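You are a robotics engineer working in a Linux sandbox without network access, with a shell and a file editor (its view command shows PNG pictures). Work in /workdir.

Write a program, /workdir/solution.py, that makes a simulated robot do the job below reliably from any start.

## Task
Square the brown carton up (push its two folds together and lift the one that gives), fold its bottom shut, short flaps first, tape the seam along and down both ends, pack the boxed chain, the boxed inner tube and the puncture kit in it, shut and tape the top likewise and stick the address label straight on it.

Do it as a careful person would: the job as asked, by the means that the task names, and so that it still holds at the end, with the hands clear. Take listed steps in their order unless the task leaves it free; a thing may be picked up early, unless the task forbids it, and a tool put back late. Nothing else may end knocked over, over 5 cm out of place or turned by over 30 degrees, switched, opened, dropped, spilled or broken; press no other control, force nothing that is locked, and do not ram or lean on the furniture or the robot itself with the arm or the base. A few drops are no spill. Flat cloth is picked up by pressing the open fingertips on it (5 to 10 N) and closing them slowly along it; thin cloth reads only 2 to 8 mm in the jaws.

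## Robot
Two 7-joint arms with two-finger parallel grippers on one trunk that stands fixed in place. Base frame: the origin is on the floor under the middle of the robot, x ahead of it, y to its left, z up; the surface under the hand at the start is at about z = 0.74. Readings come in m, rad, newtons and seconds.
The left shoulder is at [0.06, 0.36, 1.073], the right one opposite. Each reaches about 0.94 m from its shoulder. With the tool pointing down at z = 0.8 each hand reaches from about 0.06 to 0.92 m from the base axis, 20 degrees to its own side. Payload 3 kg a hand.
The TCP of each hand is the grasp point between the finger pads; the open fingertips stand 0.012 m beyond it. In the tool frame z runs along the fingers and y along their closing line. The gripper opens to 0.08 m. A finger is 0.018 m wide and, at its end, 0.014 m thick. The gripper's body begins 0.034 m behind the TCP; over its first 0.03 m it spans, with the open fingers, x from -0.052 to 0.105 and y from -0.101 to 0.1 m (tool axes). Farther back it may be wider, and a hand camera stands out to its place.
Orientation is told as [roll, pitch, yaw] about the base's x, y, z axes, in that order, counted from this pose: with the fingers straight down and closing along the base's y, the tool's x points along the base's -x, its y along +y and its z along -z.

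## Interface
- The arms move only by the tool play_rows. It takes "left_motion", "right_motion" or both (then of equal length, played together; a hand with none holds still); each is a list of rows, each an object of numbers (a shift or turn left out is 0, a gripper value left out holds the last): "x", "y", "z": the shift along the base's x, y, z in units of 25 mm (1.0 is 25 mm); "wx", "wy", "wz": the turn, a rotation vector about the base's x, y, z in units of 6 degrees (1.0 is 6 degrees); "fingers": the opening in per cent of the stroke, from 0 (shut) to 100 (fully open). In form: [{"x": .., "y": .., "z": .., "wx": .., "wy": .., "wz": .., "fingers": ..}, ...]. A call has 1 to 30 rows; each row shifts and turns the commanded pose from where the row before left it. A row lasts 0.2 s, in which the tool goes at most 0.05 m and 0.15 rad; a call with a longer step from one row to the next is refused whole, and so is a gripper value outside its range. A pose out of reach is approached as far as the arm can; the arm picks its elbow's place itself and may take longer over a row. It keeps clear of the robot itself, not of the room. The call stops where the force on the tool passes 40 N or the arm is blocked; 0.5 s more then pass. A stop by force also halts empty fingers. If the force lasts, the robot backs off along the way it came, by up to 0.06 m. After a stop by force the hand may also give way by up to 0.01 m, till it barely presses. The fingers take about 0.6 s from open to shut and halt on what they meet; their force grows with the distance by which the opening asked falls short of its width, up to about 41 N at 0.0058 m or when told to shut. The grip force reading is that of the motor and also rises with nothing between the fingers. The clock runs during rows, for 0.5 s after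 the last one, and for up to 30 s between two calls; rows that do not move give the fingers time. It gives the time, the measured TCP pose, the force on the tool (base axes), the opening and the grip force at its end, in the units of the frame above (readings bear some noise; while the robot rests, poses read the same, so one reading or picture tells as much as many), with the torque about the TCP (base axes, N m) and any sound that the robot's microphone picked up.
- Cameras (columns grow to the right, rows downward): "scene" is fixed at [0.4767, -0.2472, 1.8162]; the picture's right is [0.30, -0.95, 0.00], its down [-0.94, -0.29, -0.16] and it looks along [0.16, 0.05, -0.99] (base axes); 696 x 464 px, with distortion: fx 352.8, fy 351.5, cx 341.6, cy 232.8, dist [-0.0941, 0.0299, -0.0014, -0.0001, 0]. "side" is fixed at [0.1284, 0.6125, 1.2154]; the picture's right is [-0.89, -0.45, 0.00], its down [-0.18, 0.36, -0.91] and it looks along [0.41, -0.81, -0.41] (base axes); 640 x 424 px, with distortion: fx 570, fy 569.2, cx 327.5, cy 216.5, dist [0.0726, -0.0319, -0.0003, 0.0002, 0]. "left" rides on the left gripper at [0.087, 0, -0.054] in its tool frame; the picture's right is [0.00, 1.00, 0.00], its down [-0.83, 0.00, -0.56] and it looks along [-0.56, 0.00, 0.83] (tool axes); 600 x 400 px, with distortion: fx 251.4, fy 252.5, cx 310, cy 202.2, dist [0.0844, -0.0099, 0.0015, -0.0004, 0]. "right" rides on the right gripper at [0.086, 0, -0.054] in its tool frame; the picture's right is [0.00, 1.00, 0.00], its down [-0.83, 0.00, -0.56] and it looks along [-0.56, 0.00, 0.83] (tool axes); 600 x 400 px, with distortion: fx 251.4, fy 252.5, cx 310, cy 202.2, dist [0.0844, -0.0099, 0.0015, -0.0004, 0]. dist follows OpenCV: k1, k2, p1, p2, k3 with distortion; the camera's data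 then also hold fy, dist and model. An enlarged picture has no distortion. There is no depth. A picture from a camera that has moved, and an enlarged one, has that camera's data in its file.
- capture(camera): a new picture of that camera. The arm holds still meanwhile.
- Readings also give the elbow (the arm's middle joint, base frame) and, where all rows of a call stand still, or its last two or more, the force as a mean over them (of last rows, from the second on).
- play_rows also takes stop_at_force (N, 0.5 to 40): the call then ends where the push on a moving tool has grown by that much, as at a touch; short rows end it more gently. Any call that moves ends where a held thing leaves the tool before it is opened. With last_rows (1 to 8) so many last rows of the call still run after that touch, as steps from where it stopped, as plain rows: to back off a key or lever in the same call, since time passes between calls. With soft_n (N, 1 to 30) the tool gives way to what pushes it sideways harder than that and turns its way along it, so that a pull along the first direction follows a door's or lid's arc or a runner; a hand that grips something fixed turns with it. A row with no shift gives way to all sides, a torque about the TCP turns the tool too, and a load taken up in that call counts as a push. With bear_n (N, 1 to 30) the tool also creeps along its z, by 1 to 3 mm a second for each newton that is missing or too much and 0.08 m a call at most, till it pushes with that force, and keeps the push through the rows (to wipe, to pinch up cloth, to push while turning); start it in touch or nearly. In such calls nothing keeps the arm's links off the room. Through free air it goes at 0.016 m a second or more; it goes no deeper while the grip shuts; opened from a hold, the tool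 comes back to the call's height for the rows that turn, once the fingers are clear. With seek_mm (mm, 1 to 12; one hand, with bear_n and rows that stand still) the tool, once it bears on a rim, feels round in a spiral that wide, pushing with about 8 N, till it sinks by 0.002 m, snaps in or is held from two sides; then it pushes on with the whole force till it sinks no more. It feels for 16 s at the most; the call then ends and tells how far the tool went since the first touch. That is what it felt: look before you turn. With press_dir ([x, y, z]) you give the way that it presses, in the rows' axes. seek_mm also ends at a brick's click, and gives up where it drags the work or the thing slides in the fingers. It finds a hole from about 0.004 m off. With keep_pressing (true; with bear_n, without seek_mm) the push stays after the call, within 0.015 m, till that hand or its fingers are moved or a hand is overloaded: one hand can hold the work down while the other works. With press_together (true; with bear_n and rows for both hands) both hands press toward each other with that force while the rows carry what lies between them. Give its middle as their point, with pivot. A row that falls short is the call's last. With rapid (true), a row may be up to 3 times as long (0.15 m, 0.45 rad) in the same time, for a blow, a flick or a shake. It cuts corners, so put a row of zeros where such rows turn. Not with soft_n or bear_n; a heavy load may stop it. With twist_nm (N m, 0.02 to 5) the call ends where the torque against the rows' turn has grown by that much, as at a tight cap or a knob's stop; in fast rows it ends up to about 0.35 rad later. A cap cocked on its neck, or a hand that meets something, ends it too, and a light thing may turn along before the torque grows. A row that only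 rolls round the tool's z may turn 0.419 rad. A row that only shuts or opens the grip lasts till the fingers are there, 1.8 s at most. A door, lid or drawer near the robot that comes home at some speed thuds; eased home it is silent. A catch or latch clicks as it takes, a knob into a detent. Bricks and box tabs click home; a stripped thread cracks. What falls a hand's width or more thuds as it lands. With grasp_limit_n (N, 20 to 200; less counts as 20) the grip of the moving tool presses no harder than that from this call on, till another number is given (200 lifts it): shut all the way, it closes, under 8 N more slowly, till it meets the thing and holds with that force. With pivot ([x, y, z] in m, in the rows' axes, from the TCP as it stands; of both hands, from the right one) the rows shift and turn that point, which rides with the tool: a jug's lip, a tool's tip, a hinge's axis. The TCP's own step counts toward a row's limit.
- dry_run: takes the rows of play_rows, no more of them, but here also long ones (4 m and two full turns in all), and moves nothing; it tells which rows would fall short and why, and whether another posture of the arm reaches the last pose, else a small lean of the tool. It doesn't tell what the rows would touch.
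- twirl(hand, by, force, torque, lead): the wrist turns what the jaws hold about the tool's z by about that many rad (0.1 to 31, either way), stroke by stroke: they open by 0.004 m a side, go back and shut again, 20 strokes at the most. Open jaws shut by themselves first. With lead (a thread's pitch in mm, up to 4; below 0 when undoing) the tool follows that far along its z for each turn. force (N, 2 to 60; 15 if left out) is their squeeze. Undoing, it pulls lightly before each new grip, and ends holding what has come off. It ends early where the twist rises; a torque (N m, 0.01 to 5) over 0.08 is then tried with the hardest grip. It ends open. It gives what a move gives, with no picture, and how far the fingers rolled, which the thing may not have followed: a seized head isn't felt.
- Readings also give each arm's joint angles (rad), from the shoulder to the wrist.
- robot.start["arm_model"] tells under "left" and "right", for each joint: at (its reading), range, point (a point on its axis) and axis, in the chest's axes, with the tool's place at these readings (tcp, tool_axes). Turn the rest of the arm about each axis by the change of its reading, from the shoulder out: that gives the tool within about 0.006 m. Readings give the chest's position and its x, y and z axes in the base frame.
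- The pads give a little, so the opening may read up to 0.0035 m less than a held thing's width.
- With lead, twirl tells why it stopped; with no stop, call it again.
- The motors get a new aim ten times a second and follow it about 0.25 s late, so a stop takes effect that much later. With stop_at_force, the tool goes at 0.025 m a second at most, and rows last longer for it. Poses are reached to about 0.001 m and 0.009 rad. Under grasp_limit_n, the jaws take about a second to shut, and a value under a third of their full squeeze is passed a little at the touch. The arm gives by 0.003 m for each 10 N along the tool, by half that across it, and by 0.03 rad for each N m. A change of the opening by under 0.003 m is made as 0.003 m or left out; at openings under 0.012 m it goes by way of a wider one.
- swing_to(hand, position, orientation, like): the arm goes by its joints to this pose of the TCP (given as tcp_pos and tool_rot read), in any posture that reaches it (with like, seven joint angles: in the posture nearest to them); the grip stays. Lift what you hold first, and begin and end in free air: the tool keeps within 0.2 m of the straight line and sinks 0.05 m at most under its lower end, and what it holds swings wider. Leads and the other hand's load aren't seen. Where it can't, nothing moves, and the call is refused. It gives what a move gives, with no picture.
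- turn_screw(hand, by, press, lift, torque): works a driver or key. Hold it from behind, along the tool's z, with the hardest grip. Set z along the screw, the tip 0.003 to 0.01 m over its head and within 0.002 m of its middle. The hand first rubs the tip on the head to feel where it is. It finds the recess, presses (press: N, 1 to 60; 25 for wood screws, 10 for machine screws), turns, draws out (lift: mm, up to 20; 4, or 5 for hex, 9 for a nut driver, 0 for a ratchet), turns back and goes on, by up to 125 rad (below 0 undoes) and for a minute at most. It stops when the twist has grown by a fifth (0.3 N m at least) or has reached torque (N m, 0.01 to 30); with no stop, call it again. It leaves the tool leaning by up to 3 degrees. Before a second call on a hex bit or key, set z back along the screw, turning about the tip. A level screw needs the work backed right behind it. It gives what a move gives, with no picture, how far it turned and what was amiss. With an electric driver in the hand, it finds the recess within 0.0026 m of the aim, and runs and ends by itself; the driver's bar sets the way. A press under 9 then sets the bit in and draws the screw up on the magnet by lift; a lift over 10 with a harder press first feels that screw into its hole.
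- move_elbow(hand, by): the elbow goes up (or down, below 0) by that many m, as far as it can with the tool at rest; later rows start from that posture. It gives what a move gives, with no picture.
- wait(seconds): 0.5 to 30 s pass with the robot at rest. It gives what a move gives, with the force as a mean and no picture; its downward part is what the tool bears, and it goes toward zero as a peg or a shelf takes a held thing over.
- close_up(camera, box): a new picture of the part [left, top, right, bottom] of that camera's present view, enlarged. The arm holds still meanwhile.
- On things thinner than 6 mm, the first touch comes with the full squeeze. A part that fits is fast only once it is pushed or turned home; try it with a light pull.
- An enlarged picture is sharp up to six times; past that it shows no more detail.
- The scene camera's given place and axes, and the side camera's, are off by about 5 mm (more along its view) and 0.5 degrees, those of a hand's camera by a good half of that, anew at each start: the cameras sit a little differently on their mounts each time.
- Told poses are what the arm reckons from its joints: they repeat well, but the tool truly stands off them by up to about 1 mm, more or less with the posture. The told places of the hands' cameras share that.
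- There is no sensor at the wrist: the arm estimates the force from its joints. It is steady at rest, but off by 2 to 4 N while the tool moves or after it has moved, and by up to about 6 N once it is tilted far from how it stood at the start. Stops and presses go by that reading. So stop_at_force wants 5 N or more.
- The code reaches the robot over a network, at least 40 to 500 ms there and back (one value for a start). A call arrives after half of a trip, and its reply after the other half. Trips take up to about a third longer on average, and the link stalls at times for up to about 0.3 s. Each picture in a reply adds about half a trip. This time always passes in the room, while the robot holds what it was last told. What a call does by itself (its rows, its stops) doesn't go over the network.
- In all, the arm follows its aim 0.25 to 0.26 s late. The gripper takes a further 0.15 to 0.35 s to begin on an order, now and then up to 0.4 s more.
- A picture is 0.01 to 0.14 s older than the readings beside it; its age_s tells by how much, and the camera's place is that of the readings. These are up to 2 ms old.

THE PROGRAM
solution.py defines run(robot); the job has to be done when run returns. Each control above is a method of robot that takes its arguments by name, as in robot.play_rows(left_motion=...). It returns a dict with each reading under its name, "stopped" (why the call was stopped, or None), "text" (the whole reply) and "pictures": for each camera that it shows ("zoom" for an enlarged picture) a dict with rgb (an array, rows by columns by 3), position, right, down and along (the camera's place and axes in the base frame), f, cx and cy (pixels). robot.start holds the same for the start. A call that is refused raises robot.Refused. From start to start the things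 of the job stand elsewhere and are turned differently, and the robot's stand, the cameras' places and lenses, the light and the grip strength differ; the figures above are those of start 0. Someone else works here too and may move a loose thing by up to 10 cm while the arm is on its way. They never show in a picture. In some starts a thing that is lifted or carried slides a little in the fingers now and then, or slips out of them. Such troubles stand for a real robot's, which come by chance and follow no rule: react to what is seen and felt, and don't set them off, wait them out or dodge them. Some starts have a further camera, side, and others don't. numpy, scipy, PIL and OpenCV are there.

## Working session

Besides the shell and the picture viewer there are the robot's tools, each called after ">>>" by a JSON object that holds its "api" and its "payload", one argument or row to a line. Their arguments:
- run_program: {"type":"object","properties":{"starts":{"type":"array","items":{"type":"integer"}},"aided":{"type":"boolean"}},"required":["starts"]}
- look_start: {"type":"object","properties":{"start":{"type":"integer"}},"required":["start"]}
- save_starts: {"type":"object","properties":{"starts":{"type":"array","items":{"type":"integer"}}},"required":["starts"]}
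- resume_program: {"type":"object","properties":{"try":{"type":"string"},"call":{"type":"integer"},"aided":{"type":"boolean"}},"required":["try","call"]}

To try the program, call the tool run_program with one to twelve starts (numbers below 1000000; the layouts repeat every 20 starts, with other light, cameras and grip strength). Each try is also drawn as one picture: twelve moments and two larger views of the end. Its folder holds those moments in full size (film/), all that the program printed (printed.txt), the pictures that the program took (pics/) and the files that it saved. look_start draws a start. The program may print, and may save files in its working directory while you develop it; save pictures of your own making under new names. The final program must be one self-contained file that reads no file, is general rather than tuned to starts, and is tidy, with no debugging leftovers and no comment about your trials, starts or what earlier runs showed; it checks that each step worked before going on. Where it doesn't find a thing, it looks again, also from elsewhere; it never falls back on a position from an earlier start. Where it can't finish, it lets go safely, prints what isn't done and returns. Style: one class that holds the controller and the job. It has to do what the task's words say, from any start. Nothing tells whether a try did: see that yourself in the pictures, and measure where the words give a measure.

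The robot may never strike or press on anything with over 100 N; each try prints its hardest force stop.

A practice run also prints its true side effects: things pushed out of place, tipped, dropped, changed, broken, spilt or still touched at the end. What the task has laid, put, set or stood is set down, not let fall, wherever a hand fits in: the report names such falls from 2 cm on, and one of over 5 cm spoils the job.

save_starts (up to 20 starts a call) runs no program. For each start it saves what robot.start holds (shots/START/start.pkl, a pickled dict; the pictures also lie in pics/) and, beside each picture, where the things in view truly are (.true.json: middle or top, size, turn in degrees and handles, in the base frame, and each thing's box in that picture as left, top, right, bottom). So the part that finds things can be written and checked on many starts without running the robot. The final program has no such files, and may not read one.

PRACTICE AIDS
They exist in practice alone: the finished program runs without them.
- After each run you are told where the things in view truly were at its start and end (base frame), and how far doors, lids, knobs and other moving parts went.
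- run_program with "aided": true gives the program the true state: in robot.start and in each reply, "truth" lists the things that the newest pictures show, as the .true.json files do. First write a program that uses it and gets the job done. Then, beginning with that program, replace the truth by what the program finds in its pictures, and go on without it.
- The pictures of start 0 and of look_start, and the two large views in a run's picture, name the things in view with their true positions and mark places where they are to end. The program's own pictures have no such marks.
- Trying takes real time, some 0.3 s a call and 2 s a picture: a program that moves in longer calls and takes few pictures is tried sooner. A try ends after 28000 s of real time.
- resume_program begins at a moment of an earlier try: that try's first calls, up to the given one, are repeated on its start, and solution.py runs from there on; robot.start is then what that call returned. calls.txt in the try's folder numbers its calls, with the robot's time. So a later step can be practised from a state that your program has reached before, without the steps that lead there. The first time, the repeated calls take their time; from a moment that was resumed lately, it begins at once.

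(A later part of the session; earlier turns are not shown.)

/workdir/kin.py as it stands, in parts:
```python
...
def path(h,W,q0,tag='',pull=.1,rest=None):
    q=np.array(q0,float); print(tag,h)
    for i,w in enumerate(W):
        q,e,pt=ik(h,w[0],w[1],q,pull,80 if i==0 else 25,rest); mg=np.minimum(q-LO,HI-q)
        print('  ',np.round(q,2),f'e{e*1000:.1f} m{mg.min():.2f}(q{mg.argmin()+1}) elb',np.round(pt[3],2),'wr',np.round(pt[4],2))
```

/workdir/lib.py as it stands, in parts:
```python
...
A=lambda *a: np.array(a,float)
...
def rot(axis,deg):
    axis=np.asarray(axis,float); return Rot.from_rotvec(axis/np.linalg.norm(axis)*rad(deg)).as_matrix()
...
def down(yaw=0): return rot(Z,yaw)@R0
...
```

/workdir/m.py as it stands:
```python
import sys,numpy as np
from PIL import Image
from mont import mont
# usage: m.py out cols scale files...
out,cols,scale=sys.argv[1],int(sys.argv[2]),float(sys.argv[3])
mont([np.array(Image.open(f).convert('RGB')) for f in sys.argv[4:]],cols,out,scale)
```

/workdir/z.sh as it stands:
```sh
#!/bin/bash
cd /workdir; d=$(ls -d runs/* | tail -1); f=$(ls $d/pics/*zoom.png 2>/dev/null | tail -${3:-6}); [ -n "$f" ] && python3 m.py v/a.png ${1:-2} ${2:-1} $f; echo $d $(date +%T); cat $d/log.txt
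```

```bash
cd /workdir && ./z.sh 2 .8 4 | sed 's/bB90 //;s/fB90 //;s/bW92 //;s/lB90 //;s/lW88 //;s/rW88//;s/rB90 //'
```

```text
runs/039_start14 08:16:29
 C@[0.607, 0.004, 0.787] y-14.0 t90 bT-80 fT-78 lT79 rT81 
t693 l p[0.6305 0.0871 0.824 ] err[-0.   0.1 -0.3] 0.2d F[0.0, 0.6, -0.2] gap0.0799 q[-0.42  0.85  0.8   1.92  0.22  0.6  -1.81]
t693 r p[ 0.5824 -0.1152  0.8428] err[ 0.4  0.2 -0.4] 0.3d F[-2.2, 0.3, 1.7] gap0.0799 q[-0.25  0.51  0.63  2.25 -0.07  0.31 -0.98]
hold C@[0.607, 0.004, 0.787] y-14.0 t90 bT-80 fT-78 lT92 rT93 
0 [-1.3, 2.8, -0.9] [0.1, 0.9, 2.0] C@[0.606, -0.001, 0.79] y-14.0 t91 bT-80 fT-9 lT93 rT93 
60 [-1.1, 4.6, 2.7] [-0.8, 0.3, 2.1] C@[0.605, -0.004, 0.787] y-13.0 t90 bT-80 fT54 lT92 rT93 
right under C@[0.605, -0.005, 0.787] y-13.0 t90 bT-80 fT54 lT89 rT86 
0 [-0.4, 2.6, 2.5] [-4.1, -5.6, -2.0] C@[0.605, -0.004, 0.787] y-13.0 t90 bT6 fT55 lT89 rT86 
60 [-0.9, 2.9, 2.7] [-2.8, -6.0, 3.5] C@[0.605, -0.003, 0.787] y-13.0 t90 bT63 fT55 lT88 rT89 
93 [-1.6, 4.1, 7.4] [-2.6, -3.4, 7.7] C@[0.606, -0.003, 0.787] y-13.0 t90 bT90 fT90 lT90 rT90 
30 [-1.0, -0.1, -0.6] [-1.7, 0.4, 0.1] C@[0.606, -0.003, 0.787] y-13.0 t90 bT36 fT37 lT88 rT88 
[ 0.5905 -0.0785  0.    ] -13.0
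t728 swing r p[0.5312, -0.4743, 0.9675] q[-0.2  -0.04 -0.04  2.41 -0.    0.77  1.4 ] None
t732 swing l p[0.5335, -0.0652, 0.9799] q[ 0.97  0.24 -0.25  2.16 -0.59  0.34  1.03] None
t736 l p[ 0.5345 -0.0666  0.8497] err[ 0.7 -1.2  4.8] 0.4d F[-2.6, 0.4, 10.2] gap0.0634 q[ 1.12  0.56 -0.44  2.12 -0.72  0.07  1.28]
held C@[0.606, -0.004, 0.787] y-13.0 t90 bT90 fT90 lT90 rT90 red tape gun@[0.546, -0.515, 0.769] y-94.0 t0
t748 r p[ 0.7668 -0.1163  1.0558] err[ 0.2  0.8 -1. ] 0.5d F[-1.9, -1.5, -3.6] gap0.022 q[-0.03  0.6   0.15  1.64  1.7   1.26  0.87]
t750 r p[ 0.7579 -0.1145  0.9664] err[ 1.   0.4 -0.4] 0.1d F[-2.3, -2.1, -2.3] gap0.022 q[-0.04  0.74  0.17  1.65  1.73  1.28  0.72]
air F [-2.6, -1.9, -3.4] T [-0.28, 0.55, -0.46] L [-0.1, -1.1, 10.6] gap 0.022 C [0.606, -0.004, 0.787] -13.0 [89.8, 90.0, 90.0, 90.0] [] []
press F [2.7, -3.6, -3.7] T [-0.33, -0.26, -0.29] L [-0.6, -0.9, 10.8] gap 0.022 C [0.606, -0.004, 0.787] -13.0 [89.8, 90.0, 90.0, 90.0] [] []
up F [2.4, -3.5, -1.8] T [-0.26, -0.28, -0.35] L [-2.9, -0.2, 10.9] gap 0.022 C [0.605, -0.004, 0.787] -13.0 [89.8, 90.0, 90.0, 90.0] [] []
corner F [3.7, -3.6, -0.4] T [-0.12, -0.28, -0.33] L [-2.8, -0.4, 10.7] gap 0.022 C [0.605, -0.004, 0.787] -13.0 [90.0, 90.0, 90.0, 90.0] [] []
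t765 r p[ 0.6214 -0.0815  1.0277] err[0.9 1.9 3.9] 0.4d F[-0.6, -2.9, 7.8] gap0.022 q[-0.05  0.31  0.25  2.17  1.86  1.26  0.61]
mid F [-0.6, -3.1, 8.1] T [-0.16, 0.78, -0.34] L [-2.3, -0.6, 10.1] gap 0.022 C [0.605, -0.004, 0.787] -13.0 [90.3, 90.3, 90.0, 90.0] [] []
t774 l p[ 0.6036 -0.0193  0.8694] err[-0.6 -0.1 -0.6] 0.3d F[-0.9, 0.0, 0.2] gap0.0799 q[-0.6   1.32  1.25  1.86 -0.8   0.69 -0.98]
t775 l p[ 0.6037 -0.0201  0.8495] err[-0.5 -0.9  2.5] 0.2d F[-5.0, 0.4, 7.0] gap0.0799 q[-0.58  1.36  1.23  1.85 -0.84  0.67 -0.98]
side F [-1.5, -2.3, 7.4] T [-0.23, 0.88, -0.39] L [-5.0, 0.5, 7.3] gap 0.022 C [0.605, -0.004, 0.787] -13.0 [90.3, 90.3, 90.0, 90.0] [] []
t782 r p[ 0.3518 -0.0193  0.9647] err[ 0.7  1.9 -0.3] 0.5d F[-2.7, -3.0, 3.5] gap0.0223 q[ 0.13 -0.04  0.43  2.86  2.34  1.36 -0.79]
near F [-2.7, -2.9, 4.2] T [-0.43, 0.1, -0.4] L [-4.9, 0.3, 7.3] gap 0.0223 C [0.605, -0.004, 0.787] -13.0 [90.3, 90.3, 90.0, 90.0] [] []
corner F [-6.7, -1.8, -2.6] T [-0.17, 1.05, -0.36] L [-3.2, -0.3, 7.1] gap 0.022 C [0.606, -0.004, 0.787] -13.0 [90.3, 90.3, 90.0, 90.0] [] []
t791 r p[ 0.3379 -0.016   0.8999] err[-0.6  2.3 -2.1] 0.9d F[-5.7, -1.8, -1.8] gap0.022 q[ 0.13  0.25  0.4   2.81  2.31  1.43 -0.99]
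down F [-5.6, -1.9, -1.8] T [-0.07, 1.13, -0.41] L [-3.0, -0.5, 7.1] gap 0.022 C [0.606, -0.004, 0.787] -13.0 [90.2, 90.3, 90.0, 90.0] [] []
t795 r p[ 0.4147 -0.0325  0.9581] err[-2.5  3.9  0.5] 1.3d F[-11.0, -1.3, 3.9] gap0.022 q[ 0.04  0.11  0.37  2.71  2.17  1.35 -0.17]
tilt F [-12.0, -1.3, 5.3] T [-0.03, 1.3, -0.34] L [2.4, -0.8, 6.6] gap 0.022 C [0.608, -0.004, 0.787] -13.0 [90.2, 90.3, 90.0, 90.0] [] []
away F [-2.4, -3.0, -3.9] T [-0.02, 0.52, -0.39] L [1.3, -0.3, 7.4] gap 0.022 C [0.608, -0.004, 0.787] -13.0 [90.2, 90.3, 90.0, 90.0] [] []
off F [-2.5, -4.4, -3.7] T [-0.09, 0.51, -0.55] L [-2.1, 0.2, -0.3] gap 0.022 C [0.607, -0.004, 0.787] -13.0 [90.2, 90.3, 90.0, 90.0] [] []
STOP stopped in row 6 (right hand): the force on the tool changed by as much as 
t814 r p[ 0.5326 -0.472   0.7674] err[1.6 1.9 6.4] 0.2d F[-1.2, 1.2, -3.7] gap0.022 q[-0.29  0.46  0.04  2.41 -0.09  0.28  1.48]
 C@[0.607, -0.004, 0.787] y-13.0 t90 bT90 fT90 lT90 rT90  red tape gun@[0.547, -0.513, 0.769] y-94.0 t0
```

View /workdir/v/a.png

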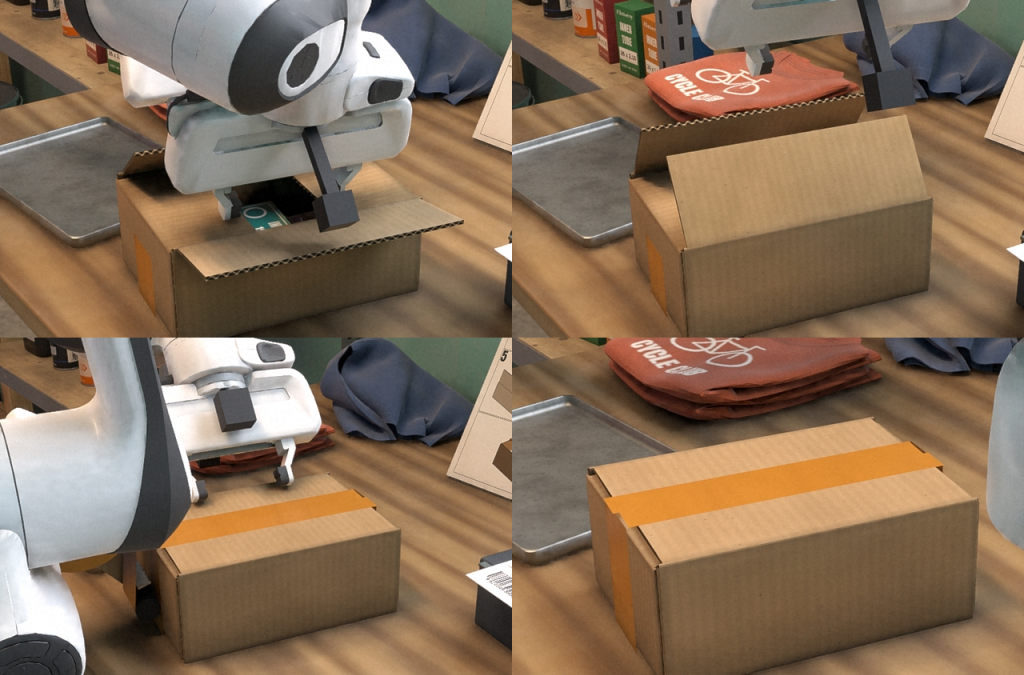

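```bash
cd /workdir
tail -1 runs/039_start14/calls.txt; cat > t.py <<'E'
from kin import *
for cam,q0s in((90,[[0,.5,0,2,0,0,-1.5],[0,.5,0,2,-2.5,.3,1]]),(-90,[[0,.5,0,2,0,0,1.5],[0,.5,0,2,2.5,.3,-1]])):
  for q0 in q0s:
    H=lambda P,yaw,ph:(A(*P),rot(Z,yaw)@rot(Y,-ph)@down(cam))
    path('right',[H((.69,-.297,.815),-8,45),H((.69,-.297,.815),-8,55),H((.54,-.11,.85),-13,50),H((.62,-.36,.815),20,50),H((.8,-.3,.815),-25,50)],q0,cam,rest=A(*q0))
E
python3 t.py
```

```text
331 820.1 s capture
90 right
   [ 0.5   0.74 -0.33  2.23  0.22 -0.53 -1.32] e0.0 m0.05(q6) elb [ 0.31 -0.25  1.25] wr [ 0.48 -0.29  0.9 ]
   [ 0.65  0.88 -0.48  2.23  0.21 -0.58 -1.16] e72.5 m0.00(q6) elb [ 0.31 -0.21  1.22] wr [ 0.47 -0.3   0.87]
   [ 1.64  0.85 -0.79  2.39  1.08 -0.33 -1.31] e0.0 m0.25(q6) elb [ 0.1  -0.08  1.24] wr [ 0.33 -0.08  0.92]
   [-0.4   0.7   0.2   2.43 -0.51 -0.58 -1.71] e90.2 m0.00(q6) elb [ 0.31 -0.45  1.26] wr [ 0.41 -0.42  0.88]
   [ 0.88  1.21 -0.76  1.65  1.15 -0.09 -1.58] e0.0 m0.49(q6) elb [ 0.31 -0.15  1.13] wr [ 0.61 -0.21  0.88]
90 right
   [-0.15  0.61  0.21  1.97 -2.39  0.3   0.87] e0.0 m0.47(q5) elb [ 0.31 -0.38  1.28] wr [ 0.58 -0.34  1.01]
   [-0.21  0.61  0.31  2.05 -2.62  0.53  1.07] e0.0 m0.24(q5) elb [ 0.3  -0.39  1.29] wr [ 0.56 -0.32  1.  ]
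   [ 0.13  0.36  0.44  2.36 -1.95  0.74  0.93] e0.0 m0.68(q4) elb [ 0.23 -0.3   1.34] wr [ 0.42 -0.14  1.04]
   [-1.23  1.02  1.01  2.15 -2.86  0.23  0.21] e6.6 m0.00(q5) elb [ 0.22 -0.61  1.2 ] wr [ 0.51 -0.49  0.96]
   [-0.53  1.02  0.78  1.68 -2.13  0.81  0.4 ] e0.0 m0.71(q2) elb [ 0.35 -0.46  1.19] wr [ 0.64 -0.32  0.97]
-90 right
   [ 0.31  0.72 -0.09  2.2   0.44 -0.56  1.51] e0.0 m0.02(q6) elb [ 0.32 -0.28  1.26] wr [ 0.48 -0.26  0.9 ]
   [ 0.47  0.82 -0.26  2.22  0.32 -0.58  1.75] e87.0 m0.00(q6) elb [ 0.32 -0.25  1.23] wr [ 0.47 -0.28  0.86]
   [ 1.42  0.75 -0.56  2.32  1.29 -0.47  1.52] e0.0 m0.10(q6) elb [ 0.14 -0.1   1.26] wr [ 0.33 -0.06  0.92]
   [-0.49  0.71  0.3   2.44 -0.46 -0.58  1.35] e80.3 m0.00(q6) elb [ 0.31 -0.46  1.26] wr [ 0.41 -0.42  0.88]
   [ 0.92  1.25 -0.81  1.63  1.3  -0.04  1.47] e0.0 m0.47(q2) elb [ 0.3  -0.14  1.12] wr [ 0.61 -0.2   0.88]
-90 right
   [ 1.02  0.94 -0.82  1.9   2.55  0.17 -0.15] e0.0 m0.31(q5) elb [ 0.26 -0.15  1.21] wr [ 0.57 -0.19  0.97]
   [ 1.27  1.22 -1.05  1.98  2.82  0.34 -0.08] e0.0 m0.04(q5) elb [ 0.22 -0.08  1.14] wr [ 0.54 -0.19  0.94]
   [ 1.73  1.01 -0.96  2.06  2.56 -0.16  0.38] e0.0 m0.30(q5) elb [ 0.08 -0.06  1.2 ] wr [0.38 0.01 0.96]
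   [ 1.24  1.08 -1.16  2.38  2.54  1.04 -0.41] e0.0 m0.33(q5) elb [ 0.23 -0.11  1.19] wr [ 0.46 -0.33  0.97]
   [ 0.56  1.16 -0.38  1.2   2.19 -0.4   0.19] e0.0 m0.18(q6) elb [ 0.35 -0.22  1.13] wr [ 0.68 -0.15  0.94]
```

```bash
cd /workdir; ls; cat lib.py; cat mk.sh; cat z.sh
```

```text
cur_start
e.tmp
exp.py
kin.py
lay.py
lib.py
m.py
mk.sh
mont.py
pics
runs
shots
solution.py
start0
t.py
v
vis.py
z.sh
import numpy as np, json, math
from scipy.spatial.transform import Rotation as Rot, Slerp
import builtins
def print(*a):
    with open('log.txt','a') as f: builtins.print(*a,file=f)
R0=np.diag([-1.,1,-1])
A=lambda *a: np.array(a,float)
rad=math.radians
def rot(axis,deg):
    axis=np.asarray(axis,float); return Rot.from_rotvec(axis/np.linalg.norm(axis)*rad(deg)).as_matrix()
X,Y,Z=np.eye(3)
def unit(v): v=np.asarray(v,float); return v/np.linalg.norm(v)
def frame(z,x):
    z=unit(z); x=np.asarray(x,float); x=unit(x-z*(x@z)); return np.column_stack([x,np.cross(z,x),z])
def down(yaw=0): return rot(Z,yaw)@R0
class Bot:
    def __init__(s,robot):
        s.r=robot; s.last=dict(robot.start); s.truth={}; s.note(robot.start)
        s.cmd={h:s.pose(h) for h in('left','right')}
    def note(s,r):
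        s.last.update(r)
        for t in r.get('truth',[]) or []: s.truth[t['name']]=t
        return r
    def pose(s,h):
        return np.array(s.last[h+'_tcp_pos'],float),Rot.from_euler('xyz',s.last[h+'_tool_rot']).as_matrix()@R0
    def rows(s,h,wps,v,w,n=None):
        pass
    def go(s,left=None,right=None,v=0.03,w=0.12,quiet=False,base='cmd',**kw):
        """left/right: list of (p,R,fingers) waypoints (None keeps)"""
        W={h:(x if isinstance(x,list) else [x]) for h,x in(('left',left),('right',right)) if x is not None}
        n=max(len(x) for x in W.values())
        cur={h:(s.pose(h) if base=='meas' else s.cmd[h]) for h in W}
        rows={h:[] for h in W}
        for i in range(n):
            seg={};k=1
            for h in W:
                wp=W[h][i] if i<len(W[h]) else (None,None)
                p=cur[h][0] if wp[0] is None else np.asarray(wp[0],float); R=cur[h][1] if len(wp)<2 or wp[1] is None else wp[1]
                f=wp[2] if len(wp)>2 else None
                d=p-cur[h][0]; rv=Rot.from_matrix(R@cur[h][1].T).as_rotvec()
                k=max(k,math.ceil(np.linalg.norm(d)/v-1e-6),math.ceil(np.linalg.norm(rv)/w-1e-6))
                seg[h]=(d,rv,f); cur[h]=(p,R)
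            for h,(d,rv,f) in seg.items():
                for j in range(k):
                    r=dict(zip(('x','y','z'),map(float,d/k/0.025)))|dict(zip(('wx','wy','wz'),map(float,np.degrees(rv)/k/6)))
                    if f is not None: r['fingers']=float(f)
                    rows[h].append(r)
        N=len(next(iter(rows.values())))
        for i in range(0,N,30):
            r=s.note(s.r.play_rows(**{h+'_motion':x[i:i+30] for h,x in rows.items()},**kw))
            if r['stopped']:
                print('STOP',r['stopped'][:75]); break
        for h in W:
            s.cmd[h]=s.pose(h) if r['stopped'] or 'bear_n' in kw or 'soft_n' in kw else cur[h]
            p,R=s.pose(h); e=p-cur[h][0]; a=np.degrees(Rot.from_matrix(R@cur[h][1].T).magnitude())
            if not quiet or np.linalg.norm(e)>0.004 or a>2: print(f"t{r['time']:.0f} {h[0]} p{np.round(p,4)} err{np.round(e*1000,1)} {a:.1f}d F{r[h+'_force']} gap{r[h+'_finger_gap']} q{np.round(r[h+'_joint angles'],2)}")
        return r
    def grip(s,h,f,n=4,**kw):
        return s.note(s.r.play_rows(**{h+'_motion':[{'fingers':f}]*n},**kw))
    def swing(s,h,p,R,like=None):
        o=Rot.from_matrix(R@R0.T).as_euler('xyz')
        kw={} if like is None else {'like':[float(x) for x in like]}
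        r=s.note(s.r.swing_to(hand=h,position=[float(x) for x in p],orientation=[float(x) for x in o],**kw))
        s.cmd[h]=s.pose(h)
        print(f"t{r['time']:.0f} swing {h[0]} p{r[h+'_tcp_pos']} q{np.round(r[h+'_joint angles'],2)} {r['stopped']}")
        return r
    def cap(s,c): return s.note(s.r.capture(camera=c))['pictures'][c]
    def zoom(s,c,box): return s.note(s.r.close_up(camera=c,box=[int(b) for b in box]))['pictures']['zoom']
    def zoom_at(s,c,P,size):
        cam=s.robot_cam(c); d=np.asarray(P)-cam['position']; z=d@cam['along']
        u=cam['cx']+cam['f']*(d@cam['right'])/z; v=cam['cy']+cam['f']*(d@cam['down'])/z; w=cam['f']*size/z/2
        H,W_=cam['rgb'].shape[:2]; w=min(w,W_/2-1); hh=w*H/W_
        u=np.clip(u,w,W_-w); v=np.clip(v,hh,H-hh)
        return s.zoom(c,[u-w,v-hh,u+w,v+hh])
    def robot_cam(s,c):
        if c in ('scene','side'): return FIXED[c]
        p,R=s.pose(c)
        return dict(position=p+R@A(.087,0,-.054),right=R@Y,down=R@A(-.83,0,-.56),along=R@A(-.56,0,.83),f=251.4,cx=310,cy=202,rgb=np.zeros((400,600)))
    def state(s,tag=''):
        T=s.last.get('truth') or []
        o=[]
        for t in T:
            n=t['name'].replace('brown carton','C')
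            if 'now' in t: o.append(f"{n[2]}{n.split()[2][0].upper()}{t['now']:.0f}")
            elif n in('C','red tape gun'): o.append(f"{n}@{t['centre']} y{t['yaw']} t{t['tilt']}")
        print(tag,' '.join(sorted(o)))
FIXED={}
def lookpose(cam,along,up):
    R=frame(along,up)@rot(Y,34.1); return np.asarray(cam)-R@A(.087,0,-.054),R
def gunhand(c,yaw,G=None):
    d=rot(Z,yaw)@X; n=np.cross(Z,d); Rg=R0; pg=A(-.04,-.0178,.027)-A(.1418,-.0481,.029)
    def hand(s,z,psi,lat=0):
        Gw=rot(n,psi)@np.column_stack([-Z,d,-n]); return c+d*s+n*lat+Z*z+Gw@pg,Gw@Rg
    return hand,d,n
def gst(b,tag):
    r=b.note(b.r.wait(seconds=.5)); g=b.truth['red tape gun']; t=b.truth
    print(tag,'F',r['right_force'],'T',r['right_torque'],'L',r['left_force'],'gap',r['right_finger_gap'],'C',t['brown carton']['centre'],t['brown carton']['yaw'],[x['now'] for k,x in t.items() if ('front' in k or 'back' in k) and 'flap' in k],[x for x in r['truth'] if 'tape' in x['name'] and 'gun' not in x['name']],[k for k in r if 'sound' in k or 'hear' in k])
#!/bin/bash
# usage: mk.sh  (experiment on stdin)
cd /workdir; cat > exp.py
python3 - <<'P'
import pickle,sys,os,numpy as np
lib=open('lib.py').read()
st=int(open('cur_start').read())
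s=pickle.load(open(f'shots/{st}/start.pkl','rb'))['pictures']
fx=''
for c in('scene','side'):
    d=s[c]; fx+=f"FIXED['{c}']=dict(position=A{tuple(map(float,d['position']))},right=A{tuple(map(float,d['right']))},down=A{tuple(map(float,d['down']))},along=A{tuple(map(float,d['along']))},f={d['f']},cx={d['cx']},cy={d['cy']},rgb=np.zeros({d['rgb'].shape[:2]}))\n"
src=lib+fx+open('exp.py').read()
compile(src,'s','exec')
open('solution.py','w').write(src)
P
#!/bin/bash
cd /workdir; d=$(ls -d runs/* | tail -1); f=$(ls $d/pics/*zoom.png 2>/dev/null | tail -${3:-6}); [ -n "$f" ] && python3 m.py v/a.png ${1:-2} ${2:-1} $f; echo $d $(date +%T); cat $d/log.txt
```

```bash
cd /workdir; cat kin.py; cat vis.py; cat lay.py; ls runs
```

```text
import pickle,numpy as np
from lib import *
from builtins import print
M=pickle.load(open('/workdir/shots/14/start.pkl','rb'))['arm_model']
def fk(h,q):
    m=M[h]; R=np.eye(3); t=A(0,0,1.073); ax=[];pt=[]
    for a,p,d in zip(m['axis'],m['point'],np.asarray(q)-m['at']):
        a=unit(a); ax.append(R@a); pt.append(R@p+t); Q=Rot.from_rotvec(a*d).as_matrix(); t=t+R@(p-Q@p); R=R@Q
    p=R@m['tcp']+t; ax=np.array(ax); pt=np.array(pt)
    return p,R@np.array(m['tool_axes']).T,np.vstack([np.cross(ax,p-pt).T,ax.T]),pt
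LO,HI=np.array(M['left']['range']).T
def ik(h,p,R,q,pull=.1,it=60,rest=None):
    q=np.array(q,float)
    for i in range(it):
        pp,RR,J,_=fk(h,q); e=np.r_[p-pp,Rot.from_matrix(R@RR.T).as_rotvec()]
        Ji=J.T@np.linalg.inv(J@J.T+1e-4*np.eye(6)); g=np.exp(-(q-LO)/.3)-np.exp(-(HI-q)/.3)
        if rest is not None: g=g+.1*(rest-q)
        dq=Ji@e+(np.eye(7)-Ji@J)@g*pull*(i<it-8); dq*=min(1,.3/max(1e-9,abs(dq).max())); q=np.clip(q+dq,LO,HI)
    pp,RR,J,pt=fk(h,q); return q,np.linalg.norm(p-pp)+.2*Rot.from_matrix(R@RR.T).magnitude(),pt
def path(h,W,q0,tag='',pull=.1,rest=None):
    q=np.array(q0,float); print(tag,h)
    for i,w in enumerate(W):
        q,e,pt=ik(h,w[0],w[1],q,pull,80 if i==0 else 25,rest); mg=np.minimum(q-LO,HI-q)
        print('  ',np.round(q,2),f'e{e*1000:.1f} m{mg.min():.2f}(q{mg.argmin()+1}) elb',np.round(pt[3],2),'wr',np.round(pt[4],2))
import json,numpy as np,cv2
from PIL import Image
def load(path):
    path=path.replace('.png','')
    c=json.load(open(path+'.json')); c={k:(np.array(v,float) if isinstance(v,list) else v) for k,v in c.items()}
    c['rgb']=np.array(Image.open(path+'.png').convert('RGB')); return c
def Kd(c): return np.array([[c['f'],0,c['cx']],[0,c.get('fy',c['f']),c['cy']],[0,0,1.]]),np.array(c.get('dist',np.zeros(5)),float)
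def ray(c,u,v):
    K,D=Kd(c); x,y=cv2.undistortPoints(np.array([[[u,v]]],float),K,D)[0,0]
    d=c['right']*x+c['down']*y+c['along']; return d/np.linalg.norm(d)
def onz(c,u,v,z):
    d=ray(c,u,v); return c['position']+d*(z-c['position'][2])/d[2]
def tri(obs):
    M=np.zeros((3,3));b=np.zeros(3)
    for c,u,v in obs:
        d=ray(c,u,v); P=np.eye(3)-np.outer(d,d); M+=P;b+=P@c['position']
    return np.linalg.solve(M,b)
def proj(c,P):
    P=np.asarray(P,float); d=P.reshape(-1,3)-c['position']; z=d@c['along']; x=d@c['right']/z;y=d@c['down']/z
    K,D=Kd(c); r=x*x+y*y; k=1+D[0]*r+D[1]*r*r+D[4]*r**3
    xx=x*k+2*D[2]*x*y+D[3]*(r+2*x*x); yy=y*k+D[2]*(r+2*y*y)+2*D[3]*x*y
    return np.stack([xx*K[0,0]+K[0,2],yy*K[1,1]+K[1,2]],-1).reshape(P.shape[:-1]+(2,))
def ortho(c,x0,x1,y0,y1,z,res):
    xs=np.arange(x1,x0,-res); ys=np.arange(y1,y0,-res)
    P=np.stack(np.broadcast_arrays(xs[:,None],ys[None,:],z),-1); uv=proj(c,P).astype(np.float32)
    return cv2.remap(c['rgb'],uv[...,0],uv[...,1],cv2.INTER_LINEAR)
import json,glob,pickle,numpy as np,cv2
def things(k):
    T={}
    for f in glob.glob(f'/workdir/shots/{k}/pics/*.true.json'):
        for t in json.load(open(f))['things']: T[t['name']]=t
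    return T
def rect(t):
    c=np.array(t['centre'][:2]);a=np.radians(t['yaw']);u=np.array([np.cos(a),np.sin(a)]);v=np.array([-u[1],u[0]]);s=t['size']
    return np.array([c+u*s[0]/2*i+v*s[1]/2*j for i,j in((1,1),(1,-1),(-1,-1),(-1,1))])
if __name__=='__main__':
    S=300;ims=[]
    px=lambda P:np.round(np.stack([(0.5-P[:,1])*S,(1.05-P[:,0])*S],1)).astype(np.int32)
    for k in range(20):
        im=np.full((int(.8*S),int(1.3*S),3),255,np.uint8);T=things(k)
        for x in(.4,.6,.8): cv2.line(im,(0,int((1.05-x)*S)),(999,int((1.05-x)*S)),(225,225,225))
        for y in(-.4,-.2,0,.2): cv2.line(im,(int((.5-y)*S),0),(int((.5-y)*S),999),(225,225,225) if y else (150,150,150))
        for n,t in T.items():
            if 'size' in t and 'centre' in t and n!='brown carton':
                cv2.polylines(im,[px(rect(t))],True,(0,0,255) if 'gun' in n else (0,0,0) if 'label' in n else (200,0,0) if 'tray' in n else (0,150,0))
        t=dict(T['brown carton']);a=np.radians(t['yaw']);t['centre']=np.array(t['centre'][:2])+.075*np.array([np.cos(a),np.sin(a)]);t['size']=[.37,.24]
        cv2.polylines(im,[px(rect(t))],True,(0,120,200));cv2.putText(im,str(k),(5,20),0,.6,(0,0,0));cv2.rectangle(im,(0,0),(im.shape[1]-1,im.shape[0]-1),(0,0,0));ims.append(im)
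    cv2.imwrite('v/a.png',np.vstack([np.hstack(ims[i:i+4]) for i in range(0,20,4)]))
002_start0
003_start9
004_start9
005_start9
006_start9
007_start14
008_start14
009_start14
010_start14
011_start14
012_start14
013_start14
014_start14
015_start14
016_start14
017_start14
018_start14
019_start14
020_start14
021_start14
022_start14
023_start14
024_start14
025_start14
026_start14
027_start14
028_start14
029_start14
030_start14
031_start14
032_start14
033_start14
034_start14
035_start14
036_start14
037_start14
038_start14
039_start14
```

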